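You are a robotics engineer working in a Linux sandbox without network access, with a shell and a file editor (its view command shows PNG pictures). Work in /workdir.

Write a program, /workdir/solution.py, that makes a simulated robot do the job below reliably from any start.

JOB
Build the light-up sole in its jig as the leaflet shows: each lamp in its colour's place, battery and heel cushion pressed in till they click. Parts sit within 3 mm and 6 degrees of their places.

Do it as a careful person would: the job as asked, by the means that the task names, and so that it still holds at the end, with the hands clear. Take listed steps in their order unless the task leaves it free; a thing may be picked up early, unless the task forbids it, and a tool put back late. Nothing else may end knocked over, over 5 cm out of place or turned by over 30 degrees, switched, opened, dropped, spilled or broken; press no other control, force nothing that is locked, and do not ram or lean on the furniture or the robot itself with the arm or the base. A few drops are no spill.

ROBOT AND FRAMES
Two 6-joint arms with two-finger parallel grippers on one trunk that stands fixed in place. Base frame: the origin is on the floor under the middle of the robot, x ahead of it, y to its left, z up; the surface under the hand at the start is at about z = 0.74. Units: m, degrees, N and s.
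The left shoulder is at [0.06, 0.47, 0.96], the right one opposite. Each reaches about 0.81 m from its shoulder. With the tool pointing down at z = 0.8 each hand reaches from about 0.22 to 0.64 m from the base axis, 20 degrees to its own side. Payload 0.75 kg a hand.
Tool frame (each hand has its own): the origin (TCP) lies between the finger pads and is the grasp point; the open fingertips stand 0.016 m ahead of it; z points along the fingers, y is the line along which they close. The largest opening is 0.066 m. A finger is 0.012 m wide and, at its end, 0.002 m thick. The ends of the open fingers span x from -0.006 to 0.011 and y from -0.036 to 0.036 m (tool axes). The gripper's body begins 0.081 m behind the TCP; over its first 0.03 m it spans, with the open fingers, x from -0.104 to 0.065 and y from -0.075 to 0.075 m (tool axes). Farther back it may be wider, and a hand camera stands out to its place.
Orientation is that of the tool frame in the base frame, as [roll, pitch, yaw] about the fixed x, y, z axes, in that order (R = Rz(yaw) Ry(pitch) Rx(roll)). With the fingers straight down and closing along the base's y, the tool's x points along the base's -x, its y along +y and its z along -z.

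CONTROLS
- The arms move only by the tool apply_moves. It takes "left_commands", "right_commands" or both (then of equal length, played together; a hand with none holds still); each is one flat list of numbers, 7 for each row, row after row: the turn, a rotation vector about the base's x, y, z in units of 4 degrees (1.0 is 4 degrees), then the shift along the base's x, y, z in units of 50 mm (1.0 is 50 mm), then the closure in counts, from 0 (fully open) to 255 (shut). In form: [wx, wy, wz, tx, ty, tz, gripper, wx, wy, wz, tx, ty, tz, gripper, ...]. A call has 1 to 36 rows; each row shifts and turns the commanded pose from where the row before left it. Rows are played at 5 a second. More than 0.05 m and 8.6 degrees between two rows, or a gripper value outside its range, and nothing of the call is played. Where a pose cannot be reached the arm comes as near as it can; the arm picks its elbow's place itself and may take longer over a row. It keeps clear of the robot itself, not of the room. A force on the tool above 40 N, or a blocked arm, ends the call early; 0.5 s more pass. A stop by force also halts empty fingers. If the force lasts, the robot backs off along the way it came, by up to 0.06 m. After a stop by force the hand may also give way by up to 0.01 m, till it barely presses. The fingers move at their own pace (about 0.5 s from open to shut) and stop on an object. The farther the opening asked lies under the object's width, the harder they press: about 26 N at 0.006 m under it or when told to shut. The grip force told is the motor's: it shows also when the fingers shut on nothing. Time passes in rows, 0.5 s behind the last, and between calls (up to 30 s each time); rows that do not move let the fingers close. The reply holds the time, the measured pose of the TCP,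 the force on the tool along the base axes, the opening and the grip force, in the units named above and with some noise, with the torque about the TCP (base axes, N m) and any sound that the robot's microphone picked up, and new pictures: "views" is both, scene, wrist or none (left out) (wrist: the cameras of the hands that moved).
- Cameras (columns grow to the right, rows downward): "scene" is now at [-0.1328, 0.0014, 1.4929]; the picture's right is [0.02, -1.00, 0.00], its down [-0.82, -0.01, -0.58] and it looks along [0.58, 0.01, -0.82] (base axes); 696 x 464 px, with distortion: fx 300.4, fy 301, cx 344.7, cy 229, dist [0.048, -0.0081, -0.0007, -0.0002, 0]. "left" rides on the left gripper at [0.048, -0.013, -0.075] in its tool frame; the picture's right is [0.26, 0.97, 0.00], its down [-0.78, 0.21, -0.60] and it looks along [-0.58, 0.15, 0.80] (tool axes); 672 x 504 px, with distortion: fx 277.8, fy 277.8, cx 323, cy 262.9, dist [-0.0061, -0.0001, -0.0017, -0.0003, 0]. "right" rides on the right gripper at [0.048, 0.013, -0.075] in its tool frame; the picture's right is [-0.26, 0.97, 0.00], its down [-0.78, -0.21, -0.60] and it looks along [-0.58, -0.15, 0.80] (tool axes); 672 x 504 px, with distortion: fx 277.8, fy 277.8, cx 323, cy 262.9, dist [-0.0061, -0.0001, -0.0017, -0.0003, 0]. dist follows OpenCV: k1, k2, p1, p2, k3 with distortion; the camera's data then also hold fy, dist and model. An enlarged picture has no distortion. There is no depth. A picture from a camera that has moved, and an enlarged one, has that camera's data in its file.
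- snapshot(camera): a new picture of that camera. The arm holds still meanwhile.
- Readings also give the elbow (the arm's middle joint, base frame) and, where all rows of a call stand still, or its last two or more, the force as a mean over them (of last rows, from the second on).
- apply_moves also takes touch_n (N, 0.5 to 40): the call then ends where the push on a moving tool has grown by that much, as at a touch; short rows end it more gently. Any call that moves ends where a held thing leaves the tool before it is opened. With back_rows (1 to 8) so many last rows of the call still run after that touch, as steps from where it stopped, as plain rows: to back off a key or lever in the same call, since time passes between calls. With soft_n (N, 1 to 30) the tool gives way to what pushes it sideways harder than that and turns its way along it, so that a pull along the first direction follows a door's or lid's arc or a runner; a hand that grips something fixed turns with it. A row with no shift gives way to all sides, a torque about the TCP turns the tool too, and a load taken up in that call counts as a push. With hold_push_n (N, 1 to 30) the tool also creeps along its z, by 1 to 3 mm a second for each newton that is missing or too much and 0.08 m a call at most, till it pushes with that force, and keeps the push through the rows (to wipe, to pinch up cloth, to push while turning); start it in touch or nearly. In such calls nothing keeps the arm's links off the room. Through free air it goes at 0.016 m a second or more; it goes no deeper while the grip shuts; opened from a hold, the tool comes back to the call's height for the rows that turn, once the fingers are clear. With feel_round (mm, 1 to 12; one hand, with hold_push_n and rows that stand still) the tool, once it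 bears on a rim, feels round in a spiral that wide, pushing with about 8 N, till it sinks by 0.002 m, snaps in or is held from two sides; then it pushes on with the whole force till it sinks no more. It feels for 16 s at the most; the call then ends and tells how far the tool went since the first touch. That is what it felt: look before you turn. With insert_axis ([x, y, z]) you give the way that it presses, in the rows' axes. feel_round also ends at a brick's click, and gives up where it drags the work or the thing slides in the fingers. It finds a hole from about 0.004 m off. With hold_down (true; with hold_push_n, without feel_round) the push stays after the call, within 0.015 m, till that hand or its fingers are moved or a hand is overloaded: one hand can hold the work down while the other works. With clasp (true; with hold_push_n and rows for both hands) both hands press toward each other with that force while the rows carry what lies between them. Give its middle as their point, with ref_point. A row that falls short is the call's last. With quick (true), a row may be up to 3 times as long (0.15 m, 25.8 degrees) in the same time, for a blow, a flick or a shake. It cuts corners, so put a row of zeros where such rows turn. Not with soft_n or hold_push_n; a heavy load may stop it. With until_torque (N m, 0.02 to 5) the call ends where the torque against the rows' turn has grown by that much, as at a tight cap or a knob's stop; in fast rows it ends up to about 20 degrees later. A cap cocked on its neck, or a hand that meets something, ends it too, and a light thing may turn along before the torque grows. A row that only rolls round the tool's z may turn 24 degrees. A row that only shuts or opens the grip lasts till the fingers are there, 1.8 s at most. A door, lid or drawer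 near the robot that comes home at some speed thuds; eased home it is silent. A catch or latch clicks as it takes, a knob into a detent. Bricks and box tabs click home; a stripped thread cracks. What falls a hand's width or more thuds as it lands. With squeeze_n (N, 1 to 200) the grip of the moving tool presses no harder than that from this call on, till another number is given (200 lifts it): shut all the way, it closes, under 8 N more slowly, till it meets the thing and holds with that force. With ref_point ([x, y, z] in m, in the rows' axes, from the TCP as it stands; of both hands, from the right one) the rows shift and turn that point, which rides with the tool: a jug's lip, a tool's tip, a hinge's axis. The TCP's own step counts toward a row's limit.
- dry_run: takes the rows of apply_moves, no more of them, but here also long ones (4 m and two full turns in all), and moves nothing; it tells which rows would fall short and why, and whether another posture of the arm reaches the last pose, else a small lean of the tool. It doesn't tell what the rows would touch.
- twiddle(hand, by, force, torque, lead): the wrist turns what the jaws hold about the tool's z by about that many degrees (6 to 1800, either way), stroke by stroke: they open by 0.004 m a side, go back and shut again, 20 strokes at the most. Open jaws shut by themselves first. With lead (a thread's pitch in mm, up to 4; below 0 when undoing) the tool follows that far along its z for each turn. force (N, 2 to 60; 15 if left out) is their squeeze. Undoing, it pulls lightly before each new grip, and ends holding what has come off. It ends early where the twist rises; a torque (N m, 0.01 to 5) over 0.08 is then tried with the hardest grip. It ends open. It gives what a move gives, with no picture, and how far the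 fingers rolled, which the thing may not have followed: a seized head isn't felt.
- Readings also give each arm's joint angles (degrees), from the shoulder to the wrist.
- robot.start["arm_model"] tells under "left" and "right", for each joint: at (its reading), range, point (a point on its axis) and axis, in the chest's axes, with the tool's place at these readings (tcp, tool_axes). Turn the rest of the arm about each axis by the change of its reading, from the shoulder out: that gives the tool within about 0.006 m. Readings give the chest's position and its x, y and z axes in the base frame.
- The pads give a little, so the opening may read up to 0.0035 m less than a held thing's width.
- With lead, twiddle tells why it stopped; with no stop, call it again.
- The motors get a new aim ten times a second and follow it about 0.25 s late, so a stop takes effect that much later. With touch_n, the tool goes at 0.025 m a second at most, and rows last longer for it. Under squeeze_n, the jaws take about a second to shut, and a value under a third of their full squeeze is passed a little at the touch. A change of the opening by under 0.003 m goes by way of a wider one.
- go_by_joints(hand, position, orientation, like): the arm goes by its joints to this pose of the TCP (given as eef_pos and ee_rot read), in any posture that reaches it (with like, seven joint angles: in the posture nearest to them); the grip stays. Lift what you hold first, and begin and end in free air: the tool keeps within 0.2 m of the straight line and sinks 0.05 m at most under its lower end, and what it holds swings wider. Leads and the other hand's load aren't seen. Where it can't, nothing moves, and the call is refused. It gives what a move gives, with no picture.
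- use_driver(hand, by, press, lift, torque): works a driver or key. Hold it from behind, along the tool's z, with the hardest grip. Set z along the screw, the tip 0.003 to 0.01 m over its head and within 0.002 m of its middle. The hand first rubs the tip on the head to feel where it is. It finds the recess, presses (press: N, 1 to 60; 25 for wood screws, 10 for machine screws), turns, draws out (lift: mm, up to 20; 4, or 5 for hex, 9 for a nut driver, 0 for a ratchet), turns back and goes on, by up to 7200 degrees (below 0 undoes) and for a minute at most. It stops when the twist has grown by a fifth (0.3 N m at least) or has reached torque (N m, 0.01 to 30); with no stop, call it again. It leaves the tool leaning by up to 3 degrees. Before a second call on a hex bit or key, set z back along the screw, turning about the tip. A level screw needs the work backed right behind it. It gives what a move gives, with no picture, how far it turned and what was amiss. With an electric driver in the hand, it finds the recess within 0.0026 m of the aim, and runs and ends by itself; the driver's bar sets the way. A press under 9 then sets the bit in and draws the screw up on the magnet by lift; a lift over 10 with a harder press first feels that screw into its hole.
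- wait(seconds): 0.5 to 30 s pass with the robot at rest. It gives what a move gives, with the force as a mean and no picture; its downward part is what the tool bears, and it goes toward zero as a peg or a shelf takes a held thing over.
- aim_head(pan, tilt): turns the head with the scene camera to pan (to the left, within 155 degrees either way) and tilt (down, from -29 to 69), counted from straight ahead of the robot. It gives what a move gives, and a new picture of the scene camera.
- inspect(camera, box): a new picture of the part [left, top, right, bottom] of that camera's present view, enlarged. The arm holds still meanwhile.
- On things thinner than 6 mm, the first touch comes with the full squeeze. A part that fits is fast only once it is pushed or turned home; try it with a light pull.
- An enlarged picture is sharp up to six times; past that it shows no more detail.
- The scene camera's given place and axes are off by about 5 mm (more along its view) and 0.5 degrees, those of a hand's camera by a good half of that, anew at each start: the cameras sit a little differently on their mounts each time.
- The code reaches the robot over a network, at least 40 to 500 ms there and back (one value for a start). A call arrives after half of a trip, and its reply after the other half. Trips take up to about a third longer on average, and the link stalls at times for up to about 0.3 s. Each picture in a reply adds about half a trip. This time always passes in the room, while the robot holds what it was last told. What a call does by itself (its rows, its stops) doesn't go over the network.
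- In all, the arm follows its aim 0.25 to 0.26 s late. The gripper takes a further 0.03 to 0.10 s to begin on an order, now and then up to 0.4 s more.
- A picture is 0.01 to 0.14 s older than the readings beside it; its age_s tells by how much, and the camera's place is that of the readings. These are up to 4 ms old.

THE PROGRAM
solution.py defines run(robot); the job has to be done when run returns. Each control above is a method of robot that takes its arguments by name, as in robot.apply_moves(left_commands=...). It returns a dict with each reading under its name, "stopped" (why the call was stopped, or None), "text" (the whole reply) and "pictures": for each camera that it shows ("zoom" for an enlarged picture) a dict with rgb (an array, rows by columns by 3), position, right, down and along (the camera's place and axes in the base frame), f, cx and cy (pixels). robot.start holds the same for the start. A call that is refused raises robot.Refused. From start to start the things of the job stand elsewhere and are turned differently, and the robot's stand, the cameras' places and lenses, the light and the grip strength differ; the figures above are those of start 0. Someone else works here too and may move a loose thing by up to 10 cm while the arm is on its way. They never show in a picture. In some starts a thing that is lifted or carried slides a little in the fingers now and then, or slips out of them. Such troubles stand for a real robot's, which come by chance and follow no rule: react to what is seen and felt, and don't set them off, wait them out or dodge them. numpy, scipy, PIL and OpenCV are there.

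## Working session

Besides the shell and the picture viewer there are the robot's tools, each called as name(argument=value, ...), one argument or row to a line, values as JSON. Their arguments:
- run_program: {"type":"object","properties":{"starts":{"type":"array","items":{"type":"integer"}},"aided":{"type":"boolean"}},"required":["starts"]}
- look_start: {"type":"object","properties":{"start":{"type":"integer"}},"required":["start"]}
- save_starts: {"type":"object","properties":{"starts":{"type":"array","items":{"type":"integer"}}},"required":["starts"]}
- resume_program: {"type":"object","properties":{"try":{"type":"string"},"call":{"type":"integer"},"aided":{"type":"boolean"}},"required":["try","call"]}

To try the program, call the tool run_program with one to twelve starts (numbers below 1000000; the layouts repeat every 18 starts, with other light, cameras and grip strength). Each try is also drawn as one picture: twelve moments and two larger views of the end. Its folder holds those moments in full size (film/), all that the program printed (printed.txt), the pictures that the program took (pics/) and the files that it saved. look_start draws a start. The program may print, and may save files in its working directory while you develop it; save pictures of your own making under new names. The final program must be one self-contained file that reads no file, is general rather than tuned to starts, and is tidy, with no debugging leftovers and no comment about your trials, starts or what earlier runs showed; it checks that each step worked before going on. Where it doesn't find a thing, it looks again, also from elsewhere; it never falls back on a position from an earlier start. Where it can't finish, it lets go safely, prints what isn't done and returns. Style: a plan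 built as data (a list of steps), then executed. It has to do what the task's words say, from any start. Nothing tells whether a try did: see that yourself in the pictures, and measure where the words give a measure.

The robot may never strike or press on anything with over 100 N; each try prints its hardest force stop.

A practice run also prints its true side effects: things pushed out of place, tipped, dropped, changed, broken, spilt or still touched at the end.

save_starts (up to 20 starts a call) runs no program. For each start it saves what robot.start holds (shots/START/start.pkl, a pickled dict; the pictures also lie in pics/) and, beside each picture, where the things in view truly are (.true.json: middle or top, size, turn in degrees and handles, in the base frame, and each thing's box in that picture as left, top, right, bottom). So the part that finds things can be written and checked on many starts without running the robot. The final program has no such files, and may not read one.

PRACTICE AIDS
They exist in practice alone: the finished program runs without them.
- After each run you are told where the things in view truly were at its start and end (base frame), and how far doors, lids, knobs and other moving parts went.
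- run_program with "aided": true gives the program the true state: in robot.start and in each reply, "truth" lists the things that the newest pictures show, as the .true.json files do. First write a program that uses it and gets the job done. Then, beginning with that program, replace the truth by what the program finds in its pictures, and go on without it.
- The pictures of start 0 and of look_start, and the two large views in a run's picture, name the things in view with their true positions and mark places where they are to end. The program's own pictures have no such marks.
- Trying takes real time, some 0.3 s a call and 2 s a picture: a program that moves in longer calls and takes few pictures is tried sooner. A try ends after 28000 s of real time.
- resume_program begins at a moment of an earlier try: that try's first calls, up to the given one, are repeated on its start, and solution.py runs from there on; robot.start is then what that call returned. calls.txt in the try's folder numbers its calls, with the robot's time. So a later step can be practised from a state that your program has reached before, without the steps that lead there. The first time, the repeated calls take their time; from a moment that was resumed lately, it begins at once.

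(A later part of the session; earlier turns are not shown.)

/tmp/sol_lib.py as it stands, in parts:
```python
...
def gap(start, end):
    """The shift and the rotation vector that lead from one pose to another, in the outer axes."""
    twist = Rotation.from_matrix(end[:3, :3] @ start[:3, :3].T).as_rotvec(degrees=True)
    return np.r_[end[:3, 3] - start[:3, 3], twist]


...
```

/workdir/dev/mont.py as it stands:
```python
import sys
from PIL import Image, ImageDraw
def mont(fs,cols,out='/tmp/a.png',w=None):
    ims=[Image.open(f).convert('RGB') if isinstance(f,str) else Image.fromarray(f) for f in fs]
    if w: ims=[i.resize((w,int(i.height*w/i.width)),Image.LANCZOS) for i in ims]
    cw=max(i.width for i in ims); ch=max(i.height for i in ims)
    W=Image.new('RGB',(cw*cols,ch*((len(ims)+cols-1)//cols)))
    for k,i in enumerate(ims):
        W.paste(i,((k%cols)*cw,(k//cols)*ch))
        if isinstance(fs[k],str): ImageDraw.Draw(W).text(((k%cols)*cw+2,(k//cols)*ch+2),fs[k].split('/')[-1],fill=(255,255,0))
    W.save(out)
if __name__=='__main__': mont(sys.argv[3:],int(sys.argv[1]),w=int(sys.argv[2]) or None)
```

```bash
cd /workdir; cat src/50_bench.py src/60_planner.py
```

```text
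# --------------------------------------------------------------------------------------- the bench

class Terrain:
    """How high things stand over the table, with a small and with a generous margin round them."""

    chart = Chart((-300, -1100), (1200, 1100), TABLE_Z)

    def __init__(self, bodies):
        self.heights = {}
        for name, margin in (('tight', 1.5), ('roomy', 7)):
            image = self.heights[name] = np.zeros(self.chart.shape, np.uint8)
            for body in sorted(bodies, key=lambda body: body[:, 2].max()):
                outline, height = hull(self.chart.cells(body)), int(np.clip(body[:, 2].max() - TABLE_Z + 0.5, 0, 255))
                fill(image, outline, height)
                cv2.polylines(image, [np.round(outline).astype(np.int32)], True, height, int(2 * margin))

    def under(self, points, margin='tight'):
        cells = np.clip(self.chart.cells(points) + 0.5, 0, np.array(self.chart.shape[::-1]) - 1).astype(int)
        return TABLE_Z + self.heights[margin][cells[:, 1], cells[:, 0]]

    def clearance(self, points, margin='tight'):
        """How far the points stay above the things on the table."""
        ground = self.under(points, margin)
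        return np.where(ground > TABLE_Z, points[:, 2] - ground, 99).min()


ROBOT_STAND = block((-300, 185), (-800, 800), (TABLE_Z, 835))
Rise = namedtuple('Rise', 'low high where')  # of a part's lowest and highest corner, and where the highest is


class Bench:
    """What the scene camera tells: where the sole, the leaflet and the loose parts are."""

    def __init__(self, link):
        self.link, self.loose, self.done = link, [], []
        for tilt in (45, 38, 52):
            self.overview = link.call('aim_head', pan=0, tilt=tilt)['pictures']['scene']
            self.eye = camera_pose(self.overview)
            guess = match_sole(View(self.overview, self.eye), shift(520, 0, SOLE_Z) @ turn('z', -90),
                               np.array([180, 420]), range(-30, 31, 5))
            view = self.look(put(guess, block((-150, 150), (-70, 70), [0])))
            guess = match_sole(view, guess, np.array([16, 16]), range(-4, 5, 2))
            fit = fit_sole(view, guess, (15, 15, 10, 1, 1, 3), 4)
            if fit.share > 0.7:
                break
        else:
            raise Setback('the outsole is not to be seen')
        self.sole = self.home = level(fit.pose, SOLE_Z)
        self.eye = self.sole @ inv(fit.pose) @ self.eye
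        plates = [block((-134.5, 134.5), (-65, 65), (-22, -14)), block((-156, 156), (-13, 13), (-22, -19))]
        bolts = [block((x - 5, x + 5), (-5, 5), (-22, -15)) for x in (-145.5, 145.5)]
        pins = [block((x - 5.5, x + 5.5), (y - 5.5, y + 5.5), (-14, -5)) for x, y in JIG_PINS]
        self.outsole = put(self.sole, np.vstack([at_height(inset(OUTSOLE, -1), z) for z in (-14, 0)]))
        self.jig = [put(self.sole, body) for body in plates + bolts + pins] + [self.outsole]
        self.frame = put(self.sole, block((-165, 165), (-70, 70), [0]))
        self.close_up = self.look(self.frame)
        self.stages = [self.close_up.picture]  # how the sole looked before each step
        self.find_table()

    def look(self, at):
        box = View(self.overview, self.eye).box_round(at)
        return View(self.link.call('inspect', camera='scene', box=box)['pictures']['zoom'], self.eye)

    def find_table(self):
        """Finds how wide the table is, and the leaflet that stands on it."""
        view, chart = View(self.overview, self.eye), Chart((230, -1000), (900, 1000), TABLE_Z, step=3.0)
        table, = chart.of(view, view.tint('table'))
        patches = cv2.connectedComponents((table > 0.5).astype(np.uint8))[1]
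        table = patches == 1 + np.bincount(patches.ravel(), minlength=2)[1:].argmax()
        across = chart.low[1] + chart.step * np.flatnonzero(table[:, 20:120].mean(axis=1) > 0.4)
        if len(across) < 100:
            raise Setback('the table is not to be seen')
        self.span = across.min() + 15, across.max() - 15
        cover = ~table & (chart.drawing(block((230, 905), self.span, [0])[[0, 1, 3, 2]]) > 0)
        cover = (cover & (chart.drawing(*map(hull, (body[:, :2] for body in self.jig))) == 0)).astype(np.uint8)
        cover = cv2.morphologyEx(cover, cv2.MORPH_CLOSE, np.ones((3, 3)))
        cover = cv2.morphologyEx(cover, cv2.MORPH_OPEN, np.ones((41, 15)))
        self.leaflet = []
        for border in cv2.findContours(cover, cv2.RETR_EXTERNAL, cv2.CHAIN_APPROX_NONE)[0]:
            outline = chart.points(border[:, 0])
            if outline[:, 0].max() > 890:
                foot = np.array([outline[(outline @ (1, -side)).argmin()] + (-6, 8 * side) for side in (-1, 1)])
                self.leaflet.append(np.vstack([at_height(foot + (back, 0), z)
                                               for back in (0, 160) for z in (TABLE_Z, 1020)]))

    def survey(self):
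        """Looks over the table and the sole. The arms have to be out of the way."""
        low, high = self.span
        found = []
        for left, right in ((low, low + 0.6 * (high - low)), (high - 0.6 * (high - low), high)):
            found += self.parts_in(self.look(block((330, 860), (left, right), [TABLE_Z])))
        self.loose = []
        self.take_note(found)
        self.close_up = self.look(self.frame)
        view = self.close_up.without(self.built(self.done + self.to_do()[:1]))
        fit = fit_sole(view, self.sole, (2, 2, 0.01, 0.01, 0.01, 1.5), 2.5)
        if fit.share > 0.8:
            self.sole = level(fit.pose, SOLE_Z)

    def parts_in(self, view):
        chart = Chart((200, self.span[0]), (880, self.span[1]), TABLE_Z + 8)
        found = find_parts(view.without(self.leaflet, margin=0), chart, self.jig + self.built(self.done),
                           [self.outsole] + self.built(self.done))
        return [(score, self.settled(part, view)) for score, part in found]

    def take_note(self, found):
        for _, part in sorted(found, key=lambda entry: -entry[0]):
            if all(norm(part.pose[:2, 3] - other.pose[:2, 3]) > max(part.kind.radius, other.kind.radius) * 0.4 + 6
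                   for other in self.loose):
                self.loose.append(part)

    def settled(self, part, view):
        """The part, slid along the line of sight till it rests on the table, the jig or the sole."""
        heights = np.arange(790, TABLE_Z - 1, -1)
        feet = np.array([[*view.cast(part.pose[:3, 3], z), z] for z in heights])
        foot = feet[np.argmax(Terrain(self.jig + self.built(self.done)).under(feet) >= heights)]
        return Part(part.kind, shift(*foot - part.pose[:3, 3]) @ part.pose)

    def rise_of(self, step, sure=0.45):
        """How far a part that is in its opening stands above its seat; infinitely far if it is not there."""
        kind, seat = step.kind, self.seat(step)
        leans = np.where(np.ptp(kind.outline, axis=0)[::-1] > 20, 3, 0.4)  # a narrow part cannot lean much
        spread = (3, 3, 3, 2, 2, 2) if kind is MIDSOLE else (0.7, 0.3, 4, *leans, 1)
        fit = fit_part(self.close_up, kind, seat, spread, 3, step.depth)
        top = put(inv(seat) @ fit.pose, kind.top)
        moved = top - kind.top
        note('rise', kind.name, fit.share, moved[:, 2].min(), moved[:, 2].max(), norm(moved[:, :2], axis=1).max())
        astray = norm(moved[:, :2], axis=1).max() > 2.5 + kind.radius / 100 or moved[:, 2].mean() < -3
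        if astray or fit.share < sure or not has_its_colour(self.close_up, kind, fit.pose):
            return Rise(math.inf, math.inf, None)
        return Rise(moved[:, 2].min(), moved[:, 2].max(), top[top[:, 2].argmax(), :2])

    def drag_of(self, step):
        """How far the work has dragged a seat in the midsole sideways; the other seats stay where they are."""
        if step.base is not MIDSOLE:
            return np.zeros(2)
        fit = fit_part(self.close_up, MIDSOLE, self.seat(step.carrier), (3, 3, 0.3, 0.3, 0.1, 2), 3)
        note('drag', fit.share, (put(fit.pose, np.subtract(step.seat, step.carrier.seat)) - put(self.home, step.seat))[:2])
        return (put(fit.pose, np.subtract(step.seat, step.carrier.seat)) - put(self.home, step.seat))[:2]

    def add_stray(self, step):
        """Looks on the jig and the sole for the step's part, if one of its kind is not accounted for."""
        kind, index = step.kind, PLAN.index(step)
        if sum(part.kind is kind for part in self.loose) < sum(other.kind is kind for other in self.to_do()):
            known = self.built([other for other in self.done if other in PLAN[index:]])
            known += [put(part.pose, part.kind.corners) for part in self.loose]
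            earlier = View(self.stages[index], self.eye)
            pose = find_newcomer(self.close_up.without(known, margin=0), earlier, kind, self.sole[:3, 3])
            if pose is not None:
                self.take_note([(0, self.settled(Part(kind, pose), self.close_up))])

    def accept(self, step):
        self.done.append(step)
        if len(self.done) == len(self.stages):
            self.stages.append(self.close_up.picture)

    def to_do(self):
        return [step for step in PLAN if step not in self.done]

    def seat(self, step):
        return self.sole @ shift(*step.seat)

    def built(self, steps):
        return [put(self.seat(step), step.kind.above(step.depth)) for step in steps]

    def terrain(self, without=(), after=None):
        """The things on the table but for some loose parts, as they are now or will be after these steps."""
        spare = shift(z=2)  # a finger may come to rest on what a part is set into, but on nothing else
        loose = [put(spare @ part.pose, part.kind.corners) for part in self.loose
                 if not any(part is other for other in without)]
        steps = after or self.done
        built = [body if step.kind in (MODULE, MIDSOLE) else put(spare, body)
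                 for step, body in zip(steps, self.built(steps))]
        return Terrain([ROBOT_STAND] + self.jig + self.leaflet + built + loose)


# ------------------------------------------------------------------------------- choosing the grasp

TILTS = (0, 10, 18, 25, 32, 38, 43, 46, -25, -38, -44, -50)  # below zero, the camera is under the hand
HOVER = 48.0  # how far above its grasp the hand looks at a part
FRICTION_RADIUS = 68.0  # how far from the midsole's middle the table rubs on it
RUN_UP = 14.0  # how far behind a part the midsole is set down to rake it
SIGHTINGS = 6  # from how many postures each arm looks at the outsole

# hold: the tool's pose in the part's axes. opening: that of the jaws as they go round the part.
Grasp = namedtuple('Grasp', 'cost risk arm hold grip opening')
Stance = namedtuple('Stance', 'cost pose joints')  # pose: the part's
Carry = namedtuple('Carry', 'cost grasp start end to_goal')
Touch = namedtuple('Touch', 'cost arm tool point')
Shove = namedtuple('Shove', 'cost touch way')
Stroke = namedtuple('Stroke', 'cost pose way')  # pose: the midsole's, as it begins to rake


def tip_down(heading, tilt):
    """The tool with the lower corner of its fingertips at the origin's height, and close beside it."""
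    corner = np.array([math.copysign(TIP_HALF, -tilt), 0, 0])
    tool = tool_pointing(heading + 180 * (tilt < 0), tilt) @ shift(*-TIP - corner * min(abs(tilt) / 25, 0.8))
    return shift(z=-put(tool, TIP + corner)[2]) @ tool


def grasps_of(kind, grips, arms):
    grasps = []
    for arm, grip, tilt, play in itertools.product(arms, grips, TILTS, (13, 7)):
        if play > 7 or grip.width + play < FULL_OPENING - 2:
            cost = ((abs(tilt) - 25) / 22) ** 2 + (tilt > 43) + 2 * (tilt < 0)
            cost += 2 * (play == 7) + 0.3 * min(grip.risk, 20)
            hold = shift(grip.x, grip.y, kind.height - grip.depth) @ tip_down(grip.heading, tilt)
            grasps.append(Grasp(cost, grip.risk if tilt >= 0 else math.inf, arm, hold, grip,
                                min(grip.width + play, FULL_OPENING)))
    return sorted(grasps, key=lambda grasp: grasp.cost)


def stances(arm, hold, poses, terrain, opening):
    """Those poses of a part at which this hold is within reach and clear of other things, best first."""
    points, found = gripper_points(opening), []
    for pose in poses:
        tool = pose @ hold
        joints = arm.solve(tool)
        if reserve(joints) < -1:
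            continue
        placed = put(tool, points)
        clearance = terrain.clearance(placed)
        if clearance < -0.5 or placed[:, 2].min() < TABLE_Z + 1:
            continue
        strain = np.array([(joints[1] - 62) / 6, (abs(joints[3]) - 60) / 50, (30 - joints[4]) / 15,
                           (abs(joints[5]) - 158) / 12, 1.2 - reserve(joints), 2 * (0.5 - clearance)])
        crowding = np.clip(1 - terrain.clearance(placed, 'roomy') / 4, 0, 2)
        found.append(Stance((np.maximum(strain, 0) ** 2).sum() + crowding, pose, joints))
    return sorted(found, key=lambda stance: stance.cost)


def cheapest(options):
    return min(filter(None, options), key=lambda option: option.cost, default=None)


def pair_up(grasp, starts, ends, to_goal):
    cost = grasp.cost + (grasp.risk if to_goal else 0)
    return cheapest(Carry(cost + start.cost + end.cost + abs(start.joints[5] - end.joints[5]) / 250,
                          grasp, start.pose, end.pose, to_goal) for start in starts for end in ends)


def best_few(options, weight=0):
    """Of pairs of a grasp and its stances, the cheapest few for each arm."""
    options = sorted((option for option in options if option[1]),
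                     key=lambda option: option[0].cost + option[1][0].cost + (option[0].risk if weight else 0))
    return [option for side in ('left', 'right') for option in [o for o in options if o[0].arm.side == side][:5]]


def is_free(kind, pose, terrain, room):
    """Whether a part can lie on the table here, with so much room round it."""
    rim = at_height(inset(kind.outline, -room), 0)
    ground = put(pose, np.vstack([rim * (scale, scale, 1) for scale in (0.2, 0.5, 0.75, 1)]))
    return terrain.clearance(ground) > 0 and ground[:, 0].min() > 230


def free_spots(kind, terrain):
    """Places near the robot where a part may be put down."""
    yaws = range(0, kind.repeat, 30 if kind is MIDSOLE else 45)
    spots = (shift(x, y, TABLE_Z) @ turn('z', yaw)
             for x, y, yaw in itertools.product(range(300, 526, 45), range(-390, 411, 50), yaws))
    return [spot for spot in spots if is_free(kind, spot, terrain, 20)]


def set_depth(step, room):
    """How far the jaws can take a part into its opening, with so much of it standing out under them."""
    return step.depth if step.kind is MIDSOLE else min(step.depth, room)


def can_take(grasps, part, terrain):
    """Whether a hand can take a part with ease."""
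    return any(grasp.cost + stance.cost < 5 for grasp in grasps if grasp.cost < 3
               for stance in stances(grasp.arm, grasp.hold, part.kind.alike(part.pose), terrain, grasp.opening))


def seat_stances(bench, step, grasp, terrain):
    """The stances in which a grasp sets a part into its opening, as deep as there is room for."""
    kind = step.kind
    for short in (0, 1, 2.5):
        depth = set_depth(step, kind.height - grasp.grip.depth - 1) - short
        seats = kind.alike(bench.seat(step) @ shift(z=step.depth - depth))[:1 if kind is BATTERY else None]
        found = depth > 2.9 and stances(grasp.arm, grasp.hold, seats, terrain, grasp.grip.width + 5)
        if found:
            return [stance._replace(cost=stance.cost + 1.2 * short) for stance in found]
    return []


def stroke_stances(strokes, grasp, terrain):
    """The stances from which a grasp on the midsole can make one of these strokes."""
    def at(pose):
        return stances(grasp.arm, grasp.hold, [pose], terrain, grasp.grip.width)

    return [first._replace(cost=stroke.cost + first.cost + last.cost) for stroke in strokes
            for first in at(stroke.pose) for last in at(shift(*stroke.way) @ stroke.pose)]


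def plan_carry(bench, grasps, part, at_goal, direct=True):
    """How to take a part straight to a goal, or else to a free spot from which a hand can; or None.

    at_goal(grasp, terrain) gives the stances at the goal.
    """
    kind, terrain = part.kind, bench.terrain(without=[part])

    def at(grasp, poses):
        return stances(grasp.arm, grasp.hold, poses, terrain, grasp.opening)

    best, takers, setters = None, [], []
    for grasp in grasps:
        if best and best.cost < min(grasp.cost, 4):
            break
        takers.append((grasp, at(grasp, kind.alike(part.pose))))
        setters.append((grasp, at_goal(grasp, terrain) if grasp.risk < math.inf else []))
        if direct and part.pose[2, 3] == TABLE_Z:
            best = cheapest([best, pair_up(grasp, takers[-1][1], setters[-1][1], True)])
    if best and best.cost < 4:
        return best
    takers, setters = best_few(takers), best_few(setters, 1)
    for spot in free_spots(kind, terrain) if setters else []:
        poses = kind.alike(spot)[::3 if kind.repeat == ROUND else 1]
        first = cheapest(pair_up(grasp, starts, at(grasp, poses), False) for grasp, starts in takers)
        if first and not (best and best.cost < first.cost):
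            second = cheapest(pair_up(grasp, at(grasp, poses), ends, True) for grasp, ends in setters)
            cost = first.cost + (second.cost if second else 20 + spot[0, 3] / 50)
            best = cheapest([best, first._replace(cost=cost + 2 + norm(spot[:2, 3] - part.pose[:2, 3]) / 600)])
    return best


def plan_touch(arms, point, terrain):
    """The arm, and the pose of its tool, that best set the shut fingertips on a point; or None."""
    poses, offers = [shift(*point) @ turn('z', yaw) for yaw in range(0, 360, ROUND)], []
    for arm, tilt in itertools.product(arms, TILTS[:8]):
        for stance in stances(arm, shift(z=3) @ tip_down(0, tilt), poses, terrain, 0)[:1]:
            offers.append(Touch(stance.cost + (tilt / 30) ** 2, arm, stance.pose @ tip_down(0, tilt), point))
    return cheapest(offers)


def remoteness(pose, arms):
    return min(norm(pose[:3, 3] - arm.shoulder) for arm in arms)


def shoved(pose, spot, inwards, step, terrain):
    """Where the midsole gets to as a spot on its side is pushed along, short of slipping or bumping."""
    for _ in range(13):
        at = put(pose, spot)
        lever = at - pose[:3, 3]
        twist = math.degrees(np.cross(lever, step)[2] / (FRICTION_RADIUS ** 2 + lever @ lever))
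        onwards = shift(*at + step) @ turn('z', twist) @ shift(*-at) @ pose
        if onwards[:3, :3] @ inwards @ step < 0.75 * norm(step) or not is_free(MIDSOLE, onwards, terrain, 4):
            break
        pose = onwards
    return pose


def plan_shove(bench, arms, grasps, part):
    """How to push the midsole, by its side or its heel hole, towards where the jaws can get round it; or None."""
    terrain, offers = bench.terrain(without=[part]), []
    walls = join([outline_edges(MIDSOLE.outline, 0, spacing=25), outline_edges(HEEL_RECESS, 0, hole=True, spacing=12)])
    for (spot, along), skew in itertools.product(zip(*walls), (-30, 0, 30)):
        inwards = np.cross((0, 0, 1), along)
        heading = put(turn('z', yaw_of(part.pose) + skew), inwards)
        start, end = put(part.pose, spot), shoved(part.pose, spot, inwards, 10 * heading, terrain)
        way = put(end, spot) - start + 10 * heading
        touch = norm(way) > 30 and plan_touch(arms, start - 16 * heading + (0, 0, 11.5), terrain)
        if touch and all(stances(touch.arm, touch.tool, [shift(*share * way)], terrain, 0) for share in (0.3, 0.6, 1)):
            cost = touch.cost + remoteness(end, arms) / 2 - 50 * can_take(grasps, Part(MIDSOLE, end), terrain)
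            offers.append(Shove(cost, touch, way))
    return cheapest(offers)


def plan_strokes(bench, arms, part, midsole):
    """The ways in which the midsole, set down behind a part flat or on its toe, can rake it towards an arm."""
    round_part, round_rake = bench.terrain(without=[part]), bench.terrain(without=[part, midsole])
    toe, rakes, strokes = shift(x=MIDSOLE.outline[:, 0].max()), [], []
    for pitch, spacing in ((0, 25), (12, 8), (22, 7), (32, 6)):
        dipped = toe @ turn('y', pitch) @ inv(toe)
        for spot, along in zip(*outline_edges(MIDSOLE.outline, 0, spacing=spacing)):
            x, y, z = put(dipped, spot)
            if x > 10 and z < 7:  # with the spot at the origin, and facing along x
                rakes.append(turn('z', 90 - math.degrees(math.atan2(along[1], along[0]))) @ shift(-x, -y) @ dipped)
    for heading, length in itertools.product(range(0, 360, 15), (30, 50)):
        ahead = put(turn('z', heading), (1, 0, 0))
        path = [shift(*way * ahead) @ part.pose for way in np.linspace(10, length, 4)]
        gain = remoteness(part.pose, arms) - remoteness(path[-1], arms)
        if gain < 10 or not all(is_free(part.kind, pose, round_part, 4) for pose in path):
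            continue
        cost = (50 - gain) / 6 + 2 * (not is_free(part.kind, path[-1], round_part, 15))
        behind = (part.kind.corners @ part.pose[:3, :3].T @ ahead).min() - RUN_UP
        for rake in rakes:
            pose = shift(*part.pose[:3, 3] + behind * ahead) @ turn('z', heading) @ rake
            if all(is_free(MIDSOLE, shift(*way * ahead - (0, 0, 4)) @ pose, round_rake, 3)
                   for way in np.linspace(0, RUN_UP + length, 4)):
                strokes.append(Stroke(cost, pose, (RUN_UP + length) * ahead))
    return strokes


def plan_sightings(arm, bench, distances=(190, 230, 280, 340)):
    """Postures from which the hand sees the outsole, chosen to tell the most about the arm's errors."""
    terrain, points, offers = bench.terrain(), gripper_points(FULL_OPENING), []
    towards = math.degrees(math.atan2(*(bench.sole[:2, 3] - arm.shoulder[:2])[::-1]))
    for heading, tilt in itertools.product((-110, -80, -55, -25, 25, 55, 80, 110), (5, 20, 35, 50, 60)):
        for distance in distances:
            tool = tool_pointing(towards + heading, tilt)
            tool = shift(*bench.sole[:3, 3] - put(tool @ arm.mount, distance * np.array([0, -0.39, 0.92]))) @ tool
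            joints, placed = arm.solve(tool), put(tool, points)
            if (reserve(joints) > 2 and joints[4] > 20 and placed[:, 2].min() > 825
                    and all(terrain.clearance(placed + (side, 0, 0), 'roomy') > 35 for side in (-30, 0, 30))):
                slopes = [gap(arm.camera(joints), arm.camera(joints, arm.errors + step)) for step in np.eye(15) / 10]
                offers.append((joints, 10 * np.array(slopes) / np.repeat([0.4, 0.15], 3) * 200 / distance))
                break
    knowledge, chosen = np.diag(1 / ERROR_SPREAD ** 2), []
    while offers and len(chosen) < SIGHTINGS:
        gains = [np.linalg.slogdet(knowledge + slopes @ slopes.T)[1] for _, slopes in offers]
        joints, slopes = offers.pop(int(np.argmax(gains)))
        knowledge = knowledge + slopes @ slopes.T
        chosen.append(joints)
    return sorted(chosen, key=lambda joints: joints[5])
```

```bash
cd /workdir; cat src/40_vision.py; cat dev/lib.py dev/hook.py dev/x7.py dev/ed.py dev/build.py
```

```text
# ------------------------------------------------------------------------------------------ seeing

def camera_pose(picture):
    pose = shift(*1000 * np.array(picture['position']))
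    axes = np.array([picture[axis] for axis in ('right', 'down', 'along')]).T
    pose[:3, :3] = Rotation.from_matrix(axes).as_matrix()
    return pose


def sample(image, pixels, outside=None):
    border = dict(borderMode=cv2.BORDER_REPLICATE) if outside is None else dict(borderValue=outside)
    return cv2.remap(image, np.asarray(pixels, np.float32), None, cv2.INTER_LINEAR, **border)


def fill(image, outline, value=1):
    cv2.fillPoly(image, [np.round(np.asarray(outline) * 16).astype(np.int32)], value, shift=4)


def hull(points):
    return cv2.convexHull(np.asarray(points, np.float32))[:, 0]


class View:
    """A picture, with the pose of its camera and a note of what is hidden in it."""

    def __init__(self, picture, pose):
        self.picture, self.pose = picture, pose
        self.rgb = np.asarray(picture['rgb'], np.float32)
        self.focal = np.array([picture['f'], picture.get('fy', picture['f'])])
        self.centre = np.array([picture['cx'], picture['cy']])
        self.bend = picture.get('dist', np.zeros(5))
        self.size = np.array(self.rgb.shape[1::-1])
        self.clear = np.ones(self.rgb.shape[:2], np.float32)
        self.tints = {}

    def pixels(self, points):
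        local = put(inv(self.pose), points)
        x, y = np.moveaxis(np.clip(local[..., :2] / np.maximum(local[..., 2:], 1), -4, 4), -1, 0)
        k1, k2, p1, p2, _ = self.bend
        square = np.minimum(x * x + y * y, 3)
        swell = 1 + square * (k1 + square * k2)
        bent = np.stack([x * swell + 2 * p1 * x * y + p2 * (square + 2 * x * x),
                         y * swell + 2 * p2 * x * y + p1 * (square + 2 * y * y)], axis=-1)
        return self.centre + self.focal * bent

    def cast(self, points, z):
        """Where points appear on the level plane at this height."""
        eye = self.pose[:3, 3]
        rays = np.asarray(points) - eye
        return (eye + rays * (z - eye[2]) / np.minimum(rays[..., 2:], -1))[..., :2]

    def grain(self, point):
        """The size of a pixel at a point."""
        return put(inv(self.pose), point)[2] / self.focal[0]

    def box_round(self, points):
        pixels = self.pixels(points)
        low, high = pixels.min(axis=0), pixels.max(axis=0)
        size = self.size * np.clip(((high - low) / self.size).max(), 1 / 6, 0.99)
        corner = np.clip((low + high - size) / 2, 0, self.size - size)
        return [int(value) for value in (*corner, *corner + size)]

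    def without(self, bodies, margin=1.2):
        """The same view, with all that these convex bodies cover marked as hidden."""
        view = copy.copy(self)
        view.clear = self.clear.copy()
        for body in bodies:
            outline = hull(self.pixels(body))
            fill(view.clear, outline, 0)
            width = int(np.clip(2 * margin / self.grain(body[0]), 1, 60))
            cv2.polylines(view.clear, [np.round(outline).astype(np.int32)], True, 0, width)
        return view

    def sees(self, points):
        return sample(self.clear, self.pixels(points)[None], outside=0)[0] > 0.99

    def tint(self, name):
        """How much each pixel looks like the named colour, from 0 to 1."""
        if not self.tints:
            red, green, blue = np.moveaxis(cv2.GaussianBlur(self.rgb, (0, 0), 0.7), -1, 0)
            low, high = np.minimum(np.minimum(red, green), blue), np.maximum(np.maximum(red, green), blue)
            value = high + 8
            blueness, strength = (blue - np.maximum(red, green)) / value, (high - low) / value
            bluish = (blueness > 0.07) & (blueness < 0.42) & (green > red) & (high > 60)
            usual = [np.median(image[bluish]) if bluish.mean() > 0.08 else default  # those of the table
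                     for image, default in ((blueness, 0.25), (strength, 0.42), (high, 130))]
            grey = 1.8 - 2.2 * (high - low) / np.maximum(value, 0.6 * usual[2]) / usual[1]
            whitest = np.percentile(low, 99.5)
            self.tints = {name: np.clip(image, 0, 1) for name, image in {
                'red': (red - np.maximum(green, blue)) / value / 0.4 - 0.3,
                'green': (green - np.maximum(red, blue)) / value / 0.22 - 0.2,
                'blue': (blueness - usual[0]) / 0.24 - 0.15,
                'yellow': (np.minimum(red, green) - blue) / value / 0.4 - 0.25,
                'grey': grey,
                'dark': np.minimum(grey, 2.6 - 3.2 * low / max(whitest, 1.4 * usual[2])),
                'white': low / whitest,
                'table': np.float32(bluish & (blueness > 0.55 * usual[0]))}.items()}
            self.tints['light'] = high / usual[2]
        return self.tints[name]


class Chart:
    """A level patch of ground, seen from straight above."""

    def __init__(self, low, high, z, step=1.0):
        self.low, self.z, self.step = np.array(low, float), z, step
        self.shape = tuple(np.ceil((np.array(high) - self.low) / step).astype(int)[::-1])

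    def cells(self, points):
        return (np.asarray(points)[..., :2] - self.low) / self.step

    def points(self, cells):
        return self.low + self.step * np.asarray(cells)

    def of(self, view, *images):
        pixels = np.zeros((*self.shape, 2), np.float32)
        for rows in np.array_split(np.arange(self.shape[0]), 12):
            ground = self.points(np.dstack(np.meshgrid(np.arange(self.shape[1]), rows)))
            pixels[rows] = view.pixels(np.insert(ground, 2, self.z, axis=2))
        return [sample(image.astype(np.float32), pixels, outside=0) for image in images]

    def drawing(self, *outlines):
        image = np.zeros(self.shape, np.uint8)
        for outline in outlines:
            fill(image, self.cells(outline))
        return image


def edge_offsets(channel, pixels, normals, reach):
    """How far along each normal the channel drops from inside to outside, and by how much."""
    steps = np.arange(-reach - 3, reach + 3.01, 0.5)
    lines = pixels[:, None] + steps[:, None] * normals[:, None]
    sideways = normals[:, None, ::-1] * (1, -1)
    profiles = sum(sample(channel, lines + k * sideways) for k in (-1, 0, 1)) / 3
    drop = -5 * gaussian_filter1d(profiles, 2, axis=1, order=1, mode='nearest')
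    rows = np.arange(len(drop))
    peak = 5 + (drop * np.exp(-0.5 * (steps / reach) ** 2))[:, 5:-5].argmax(axis=1)
    peak += drop[rows[:, None], peak[:, None] + np.arange(-3, 4)].argmax(axis=1) - 3
    before, at, after = (drop[rows, peak + k] for k in (-1, 0, 1))
    return steps[peak] + 0.25 * np.clip((before - after) / np.minimum(before - 2 * at + after, -1e-9), -2, 2), at


Fit = namedtuple('Fit', 'pose share count')  # the share of the edge points in view that agree, and their number


def fit_edges(view, channel, edges, guess, spread, reach, pivot=np.eye(4)):
    """Moves a pose until its model edges lie on the picture's edges.

    edges(pose) gives points and directions in the model's axes, with the channel high on their left.
    spread tells how far the guess may be off in each of the six freedoms of a pivot that is fixed to
    the model; reach, how far in the picture.
    """
    def moved(by):
        return guess @ pivot @ nudge(by[:6]) @ inv(pivot)

    change, grain = np.zeros(7), view.grain(guess[:3, 3])  # the seventh: how far blur swells the edges
    prior = 1 / np.r_[spread, 0.15] ** 2
    agree, inside = np.zeros(0, bool), 0
    for width in np.geomspace(max(reach / grain, 3), 2.5, 6):
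        pose = moved(change)
        points, directions = edges(pose)
        shown = view.sees(put(pose, points))
        points, directions, inside = points[shown], directions[shown], shown.sum()
        if inside < 6:
            return Fit(pose, 0, 0)
        pixels = view.pixels(put(pose, points))
        ahead = view.pixels(put(pose, points + 0.01 * directions)) - pixels
        normals = ahead[:, ::-1] * (-1, 1) / np.maximum(norm(ahead, axis=1, keepdims=True), 1e-12)
        offsets, drops = edge_offsets(channel, pixels, normals, round(width * 2) / 2)
        offsets, strong = offsets - change[6] / grain, drops > 0.08
        slopes = [((view.pixels(put(moved(change[:6] + step), points)) - pixels) * normals).sum(axis=1) * 100
                  for step in np.eye(6) / 100]
        slopes = np.column_stack(slopes + [np.full(inside, 1 / grain)])
        noise, move = max(0.2 / grain, 0.4), np.zeros(7)
        for tolerance in np.geomspace(width, max(width / 6, noise / 2), 6):
            weights = strong / (1 + ((offsets - slopes @ move) / tolerance) ** 2) ** 2 / noise ** 2
            move = np.linalg.solve(slopes.T @ (slopes * weights[:, None]) + np.diag(prior),
                                   slopes.T @ (weights * offsets) - prior * change)
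        change = change + move
        agree = strong & (np.abs(offsets - slopes @ move) < max(0.4 / grain, 0.8))
    return Fit(moved(change), agree.sum() / inside, agree.sum())


def outline_edges(outline, z, hole=False, spacing=1.5):
    points, directions = trace(at_height(outline, z), spacing)
    return points, -directions if hole else directions


def silhouette(view, pose, corners, hole=False, spacing=1.0):
    """The edges that outline a convex body in this view."""
    pixels = view.pixels(put(pose, corners)).astype(np.float32)
    return trace(corners[cv2.convexHull(pixels, clockwise=not hole, returnPoints=False)[:, 0]], spacing)


def sole_edges(view, pose, done):
    """The edges of the outsole's white face: its outline, its pockets, and the parts that are in them."""
    edges = [outline_edges(OUTSOLE, 0)]
    for step in PLAN:
        if step.mouth is not None:
            corners = at_height(step.mouth + step.seat[:2], 0)
            if step in done:
                corners = np.vstack([corners, step.kind.above(step.depth) + step.seat])
            edges.append(silhouette(view, pose, corners, hole=True, spacing=1.5))
    return join(edges)


def match_sole(view, around, reach, yaws, scales=(1,)):
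    """The outsole's rough pose, from its white face and three pockets."""
    chart = Chart(around[:2, 3] - reach - 125, around[:2, 3] + reach + 125, SOLE_Z, step=2.0)
    white, = chart.of(view, view.tint('white'))
    stencil, best = Chart((-125, -125), (125, 125), 0, step=2.0), (-1, around)
    for yaw, scale in itertools.product(yaws, scales):
        spin = turn('z', yaw_of(around) + yaw)
        outlines = [OUTSOLE] + [step.mouth + step.seat[:2] for step in PLAN[:3]]
        face, *pockets = (scale * put(spin, at_height(outline, 0)) for outline in outlines)
        pattern = (stencil.drawing(face) - stencil.drawing(*pockets)).astype(np.float32)
        near = cv2.dilate(stencil.drawing(face), np.ones((13, 13), np.uint8))
        pattern = (pattern - pattern[near > 0].mean()) * near
        _, score, _, corner = cv2.minMaxLoc(cv2.matchTemplate(white, pattern / norm(pattern), cv2.TM_CCORR))
        if score > best[0]:
            eye = view.pose[:3, 3]
            middle = np.r_[chart.points(corner) + 125, SOLE_Z]
            best = score, shift(*eye + (middle - eye) / scale) @ spin
    return best[1]


def fit_sole(view, guess, spread, reach, done=()):
    return fit_edges(view, view.tint('white'), lambda pose: sole_edges(view, pose, done), guess, spread, reach)


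def part_edges(view, kind, pose, sunk):
    """The edges by which a part is measured: its outline as this view has it, or that of its top."""
    if kind is MIDSOLE:
        return join([outline_edges(kind.outline, kind.height), outline_edges(HEEL_RECESS, kind.height, hole=True)])
    mirrors_table = kind is STIFFENER and pose[2, 3] < TABLE_Z + 4 and view.grain(pose[:3, 3]) < 0.5
    if kind is BATTERY or mirrors_table:
        return outline_edges(inset(kind.outline, 0.2), kind.height, spacing=1.0)
    points, directions = silhouette(view, pose, kind.above(sunk))
    if kind not in LAMPS:
        return points, directions
    dome = points[:, 2] > 12  # a lamp's side mirrors what is round it
    ring = view.pixels(put(pose, at_height(circle(7), kind.height)))
    glare = np.median(sample(view.tint(kind.tint), ring[None])) < 0.4
    white = circle(9 if glare else 4.6)  # its whole top, or only the spot in the middle
    return join([(points[dome], directions[dome]), outline_edges(white, kind.height, hole=True, spacing=0.8)])


def colour_of(view, kind):
    return view.tint({MIDSOLE: 'white', BATTERY: 'white', STIFFENER: 'dark'}.get(kind, kind.tint))


def has_its_colour(view, kind, pose):
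    """Whether the picture has a part's colour where the upper part of it would be."""
    points = np.vstack([kind.top * (0.7, 0.7, 1), at_height(inset(kind.outline, 1), kind.height - 2)])
    return sample(colour_of(view, kind), view.pixels(put(pose, points))[None]).mean() > 0.4


def fit_part(view, kind, guess, spread, reach, sunk=0, pivot=np.eye(4)):
    channel = colour_of(view, kind)
    if kind in LAMPS:
        channel = channel * np.minimum(view.tint('light'), 1) ** 2  # their colour bleeds into the dark jig
    spread = (*spread[:5], 0.01 if kind.repeat == ROUND else spread[5])
    return fit_edges(view, channel, lambda pose: part_edges(view, kind, pose, sunk), guess, spread, reach, pivot)


def shadow(view, chart, kind, pose):
    """The area that a part covers in a chart."""
    if kind is MIDSOLE:
        image = chart.drawing(*(view.cast(put(pose, at_height(kind.outline, z)), chart.z) for z in (0, 8, kind.height)))
        return image - chart.drawing(view.cast(put(pose, at_height(circle(22) + HEEL_HOLE, 12)), chart.z)) * image
    corners = kind.top if kind is BATTERY else kind.corners
    return chart.drawing(hull(view.cast(put(pose, corners), chart.z)))


def explain(view, chart, blob, kinds):
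    """The part on the table that best accounts for a blob, and how well (from 0 to 1)."""
    middle = np.argwhere(blob).mean(axis=0)[::-1]
    best = 0, None
    for kind in kinds:
        for yaw in range(0, kind.repeat, 10 if kind.repeat == ROUND else 6):
            pose = shift(*chart.points(middle), TABLE_Z) @ turn('z', yaw)
            cover = shadow(view, chart, kind, pose)
            if not 0.4 < cover.sum() / blob.sum() < 2.5:
                break
            pose = shift(*(middle - np.argwhere(cover).mean(axis=0)[::-1]) * chart.step) @ pose
            cover = shadow(view, chart, kind, pose)
            score = (cover & blob).sum() / (cover | blob).sum()
            if score > best[0]:
                best = score, Part(kind, pose)
    return best


def find_parts(view, chart, jig, sole):
    """The loose parts that lie whole within a chart of this view."""
    tints = list(dict.fromkeys(kind.tint for kind in KINDS))
    clear, *images = chart.of(view, view.clear, *map(view.tint, tints))
    unseen = cv2.dilate(np.pad(clear[1:-1, 1:-1] < 0.99, 1, constant_values=True).astype(np.uint8), np.ones((3, 3)))
    parts = []
    for tint, image in zip(tints, images):
        taken = chart.drawing(*(hull(view.cast(body, chart.z)) for body in (jig if tint == 'grey' else sole)))
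        taken = cv2.dilate(taken, np.ones((int(5 / chart.step) | 1,) * 2)) | (tint == 'grey') & (clear < 0.99)
        mask = ((image > (0.3 if tint == 'red' else 0.5)) & (taken == 0)).astype(np.uint8)
        width = int((5 if tint == 'grey' else 2) / chart.step) | 1
        mask = cv2.morphologyEx(mask, cv2.MORPH_OPEN, cv2.getStructuringElement(cv2.MORPH_ELLIPSE, (width, width)))
        for border in cv2.findContours(mask, cv2.RETR_EXTERNAL, cv2.CHAIN_APPROX_NONE)[0]:
            area = cv2.contourArea(border) * chart.step ** 2
            if not 60 < area < 22000 or unseen[border[:, 0, 1], border[:, 0, 0]].mean() > 0.35:
                continue
            outline = chart.points(border[:, 0])
            room = 15 + 0.3 * math.sqrt(area)
            patch = Chart(outline.min(axis=0) - room, outline.max(axis=0) + room, chart.z, chart.step)
            blob = patch.drawing(outline if area > 6000 else hull(outline))
            if area > 6000:
                blob &= patch.of(view, view.tint('light'))[0] > 0.45
            score, part = explain(view, patch, blob, [kind for kind in KINDS if kind.tint == tint])
            if score > 0.55:
                fit = fit_part(view, part.kind, part.pose, (3, 3, 0.01, 0.01, 0.01, 8), 2.5)
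                parts.append((score, Part(part.kind, level(fit.pose, TABLE_Z)) if fit.share > 0.6 else part))
    return parts


def find_newcomer(view, earlier, kind, middle):
    """The pose of a part that lies near the jig now and did not in an earlier view, or None."""
    reach = np.array([85, 165]) + 2 * kind.radius
    chart = Chart(middle[:2] - reach, middle[:2] + reach, SOLE_Z)
    now, before = (np.dstack(chart.of(seen, *cv2.split(cv2.GaussianBlur(seen.rgb, (0, 0), 1))))
                   for seen in (view, earlier))
    before *= np.median(view.rgb, axis=(0, 1)) / np.median(earlier.rgb, axis=(0, 1))
    changed = np.clip(np.abs(now - before).max(axis=2) / (0.2 * before.max(axis=2) + 12) - 0.4, 0, 1)
    colour = 1 - view.tint('table') if kind.tint == 'grey' else np.minimum(2 * view.tint(kind.tint), 1)
    changed = cv2.morphologyEx(changed * chart.of(view, view.clear * colour)[0], cv2.MORPH_OPEN, np.ones((3, 3)))
    room = kind.radius + kind.height + 8
    stencil, best = Chart(middle[:2] - room, middle[:2] + room, SOLE_Z), (0.35, None)
    for yaw in range(0, kind.repeat, 10 if kind.repeat == ROUND else 4):
        pose = shift(*middle[:2], SOLE_Z) @ turn('z', yaw)
        layers = [view.cast(put(pose, at_height(kind.outline, z)), SOLE_Z) for z in np.linspace(0, kind.height, 5)]
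        cover = stencil.drawing(*layers)
        inner, outer = cover - cv2.erode(cover, np.ones((11, 11))), cv2.dilate(cover, np.ones((11, 11))) - cover
        pattern = (inner / inner.sum() - outer / outer.sum()).astype(np.float32)
        _, score, _, corner = cv2.minMaxLoc(cv2.matchTemplate(changed, pattern, cv2.TM_CCORR))
        if score > best[0]:
            best = score, shift(*chart.points(corner) - stencil.low) @ pose
    note('newcomer', kind.name, best[0])
    return best[1]
import sys; sys.path.insert(0,'/workdir/dev')
import build, pickle, json, glob, time
from mont import mont
open('/tmp/sol_lib.py','w').write(build.text())
exec(compile(build.text(),'/tmp/sol_lib.py','exec'))
np.set_printoptions(precision=2,suppress=True,linewidth=200)
def draw(view,items,gamma=1):
    im=np.ascontiguousarray((255*(view.rgb/255)**gamma).astype(np.uint8))
    im[view.clear<0.5]=(im[view.clear<0.5]*0.8+np.array([30,0,30])).astype(np.uint8)
    for pts,col in items:
        for u,v in view.pixels(pts): cv2.circle(im,(int(u*16),int(v*16)),14,col,-1,cv2.LINE_AA,4)
    return im
def loadv(f):
    d=pickle.load(open(f,'rb')); rgb=cv2.imdecode(d['rgb'],1)
    v=View(dict(rgb=rgb,f=d['focal'][0],fy=d['focal'][1],cx=d['centre'][0],cy=d['centre'][1],dist=d['bend']),d['pose'])
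    v.clear=np.unpackbits(d['clear'])[:rgb.shape[0]*rgb.shape[1]].reshape(rgb.shape[:2]).astype(np.float32)
    return v,d
BYNAME={s.kind.name:s.kind for s in PLAN}
def note(*a): pass
class FakeLink:
    def __init__(s,start): s.readings=start
def joint_log(run,side,lo=0,hi=9999):
    """(call, aims before each row, measured joints)"""
    L=pickle.load(open(f'/workdir/runs/{run}/log.pkl','rb')); st=pickle.load(open('/workdir/shots/0/start.pkl','rb'))
    arm=Arm(FakeLink(st),side); pose=None; out=[]
    for n,name,k,r in L:
        if 'left_eef_pos' in r: arm.link.readings=r
        if name=='go_by_joints' and k['hand']==side:
            pose=shift(*np.array(k['position'])*1e3); pose[:3,:3]=Rotation.from_euler('xyz',k['orientation'],degrees=True).as_matrix()
        if name=='apply_moves' and side+'_commands' in k and pose is not None:
            aims=[]
            for row in np.reshape(k[side+'_commands'],(-1,7)):
                p=pose[:3,3]+row[3:6]*50; pose=nudge(np.r_[0,0,0,row[:3]*4])@pose; pose[:3,3]=p
                if lo<=n<=hi: aims.append(arm.solve(pose))
            if r['stopped']: pose=arm.read_pose()
            if lo<=n<=hi: out.append((n,np.array(aims),arm.joints,r))
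    return out
def loadb(f):
    d=pickle.load(open('/workdir/runs/'+f,'rb')); b=Bench.__new__(Bench)
    for k in ('sole','eye','leaflet','span','jig','outsole'): setattr(b,k,d[k])
    b.loose=[Part(BYNAME[n],p) for n,p in d['loose']]; b.done=[PLAN[i] for i in d['done']]
    st=pickle.load(open('/workdir/shots/0/start.pkl','rb')); arms=[Arm(FakeLink(st),s) for s in ('left','right')]
    for a,e in zip(arms,d['errors']): a.errors=e
    return b,arms
def options(b,arms,kind,poses,terrain,top=8,opening=None):
    out=[]
    for g in grasps_of(kind,kind.grips,arms):
        for p in poses:
            tool=p@g.hold; j=g.arm.solve(tool); over=np.maximum(j-JOINT_HIGH,JOINT_LOW-j); placed=put(tool,gripper_points(opening or g.opening))
            c=terrain.clearance(placed); t=placed[:,2].min()-TABLE_Z
            out.append((max(over.max(),0)+max(.5-c,0)+max(1-t,0),g.arm.side,round(180-lean_of(g.hold)),g.risk,g.grip,round(yaw_of(p)),j,round(c,1),round(t,1)))
    for o in sorted(out,key=lambda o:o[0])[:top]: print(round(o[0],2),*o[1:4],tuple(o[4])[2:5],*o[5:])
import pickle as _pickle, time as _time, traceback as _tb
np.set_printoptions(precision=2, suppress=True, linewidth=220)
_LOG = []
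_STATE = {'calls': 0}
_NOTES = open('notes.txt', 'w')
def note(*a):
    print(f"[{_STATE['calls']}]", *[round(float(x), 2) if isinstance(x, (float, np.floating)) else x for x in a], flush=True, file=_NOTES)
    if isinstance(a[0], str) and a[0] == 'SETBACK' and not isinstance(a[1], Setback): _tb.print_exc()
class _Rec:
    def __init__(s, robot): s.r = robot; s.start = robot.start; s.Refused = robot.Refused
    def __getattr__(s, name):
        def f(**k):
            r = getattr(s.r, name)(**k); _STATE['calls'] += 1
            _LOG.append((_STATE['calls'], name, k, {a: b for a, b in r.items() if a != 'pictures'}))
            if r.get('stopped') or 'out of reach' in r['text']: note('STOP', r.get('stopped'), [l for l in r['text'].split('\n') if 'reach' in l])
            if r.get('heard'): note('HEARD', r['heard'])
            return r
        return f
_VIEWS = []
_old_view = View.__init__
def _keep(view, tag, **extra):
    _pickle.dump(dict(rgb=cv2.imencode('.png', view.rgb.astype(np.uint8))[1], clear=np.packbits(view.clear > 0.5), pose=view.pose, focal=view.focal, centre=view.centre, bend=view.bend, **extra),
                 open(f"v{_STATE['calls']:04d}_{tag}.pkl", 'wb'))
_old_look = Arm.look
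def _look(self, *a, **k):
    v = _old_look(self, *a, **k); _keep(v, self.side, tool=self.tool(), joints=self.joints, opening=self.opening); return v
Arm.look = _look
_old_blook = Bench.look
def _blook(self, *a, **k):
    v = _old_blook(self, *a, **k); _keep(v, 'scene'); return v
Bench.look = _blook
def _finish():
    _pickle.dump(_LOG, open('log.pkl', 'wb'))
_plain_run = run
_old_survey = Bench.survey
_old_init = Job.__init__
def _init(self, robot):
    _old_init(self, robot); _STATE['job'] = self
Job.__init__ = _init
def _survey(self):
    if not _STATE.get('leaflet') and self.leaflet:
        _STATE['leaflet'] = 1
        self.look(self.leaflet[0][[0, 1, 2, 3]] * (1, 1, 0.0) + np.array([[0, 0, 740]] * 2 + [[60, 0, 960]] * 2))
    _old_survey(self)
    _pickle.dump(dict(sole=self.sole, eye=self.eye, leaflet=self.leaflet, span=self.span, jig=self.jig, outsole=self.outsole,
                      loose=[(p.kind.name, p.pose) for p in self.loose], done=[PLAN.index(s) for s in self.done],
                      errors=[a.errors for a in _STATE['job'].arms]), open(f"b{_STATE['calls']:04d}.pkl", 'wb'))
Bench.survey = _survey
def run(robot):
    try: _plain_run(_Rec(robot))
    except Exception: _tb.print_exc()
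    import resource; note('memory', resource.getrusage(0).ru_maxrss // 1024, 'cpu', _time.process_time())
    _finish()
def sub(f,a,b):
    f='/workdir/'+f; s=open(f).read(); assert s.count(a)==1,(f,a,s.count(a)); open(f,'w').write(s.replace(a,b))
def cut(f,a,b,new):
    f='/workdir/'+f; s=open(f).read(); i=s.index(a); j=s.index(b,i) if b else len(s); open(f,'w').write(s[:i]+new+s[j:])
G,T,A,V,B,P,J=['src/'+n+'.py' for n in('10_geometry','20_things','30_arm','40_vision','50_bench','60_planner','70_job')]
"""Concatenate src into solution.py; with arguments, append dev files; without, strip the notes."""
import sys, glob, re
def text(extra=()):
    return ''.join(open(f).read() for f in sorted(glob.glob('/workdir/src/*.py')))+''.join('\n\n'+open(f).read() for f in extra)
if __name__=='__main__':
    t=text(sys.argv[1:])
    if len(sys.argv)==1: t=re.sub(r'^ +(note|_keep)\(.*\n','',t,flags=re.M)
    open('/workdir/solution.py','w').write(t); compile(t,'solution.py','exec'); print(t.count('\n'),'lines')
```

```bash
cd /workdir/dev; export OMP_NUM_THREADS=1; ls ../runs | tail -20; cat > t74.py <<'E'
from lib import *
for run in sorted(glob.glob('/workdir/runs/*start134')):
    for side in ('left','right'):
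        fs=sorted(glob.glob(run+f'/v*_{side}.pkl'))
        for f in fs[-1:]:
            d=pickle.load(open(f,'rb'))
            m=inv(d['tool'])@d['pose']
            print(run[-12:],f[-16:],gap(np.eye(4),m))
    fs=sorted(glob.glob(run+'/b*.pkl'))
    if fs:
        d=pickle.load(open(fs[-1],'rb')); print(d['errors'][0][9:],d['errors'][1][9:])
E
python3 t74.py
```

```text
050_start33
050_start8
051_start15
052_start15
053_start139
053_start140
053_start141
053_start142
053_start143
053_start144
053_start145
053_start146
053_start147
053_start148
053_start149
053_start150
054_start130
054_start134
054_start143
055_start134
044_start134 4/v0282_left.pkl [ 49.01 -14.1  -72.9  -31.29 -23.91  72.51]
044_start134 /v0310_right.pkl [ 47.13  14.85 -69.85 -25.77 -33.41 100.77]
[-0.72 -2.05  1.15 -0.1   0.12  0.09] [ 3.94 -2.    5.01 -0.1   0.05 -0.01]
054_start134 4/v0493_left.pkl [ 49.02 -14.12 -72.9  -31.31 -23.9   72.52]
054_start134 /v0429_right.pkl [ 47.1   14.87 -69.84 -25.74 -33.41 100.76]
[-0.74 -2.06  1.14 -0.1   0.13  0.1 ] [ 3.96 -1.99  5.03 -0.08  0.03 -0.02]
055_start134 4/v0535_left.pkl [ 48.64 -13.55 -73.29 -31.34 -24.01  72.5 ]
055_start134 /v0469_right.pkl [ 47.02  17.52 -70.13 -25.77 -33.42 100.77]
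[-0.72 -2.05  1.15 -0.1   0.12  0.09] [ 3.94 -2.    5.01 -0.1   0.05 -0.01]
```

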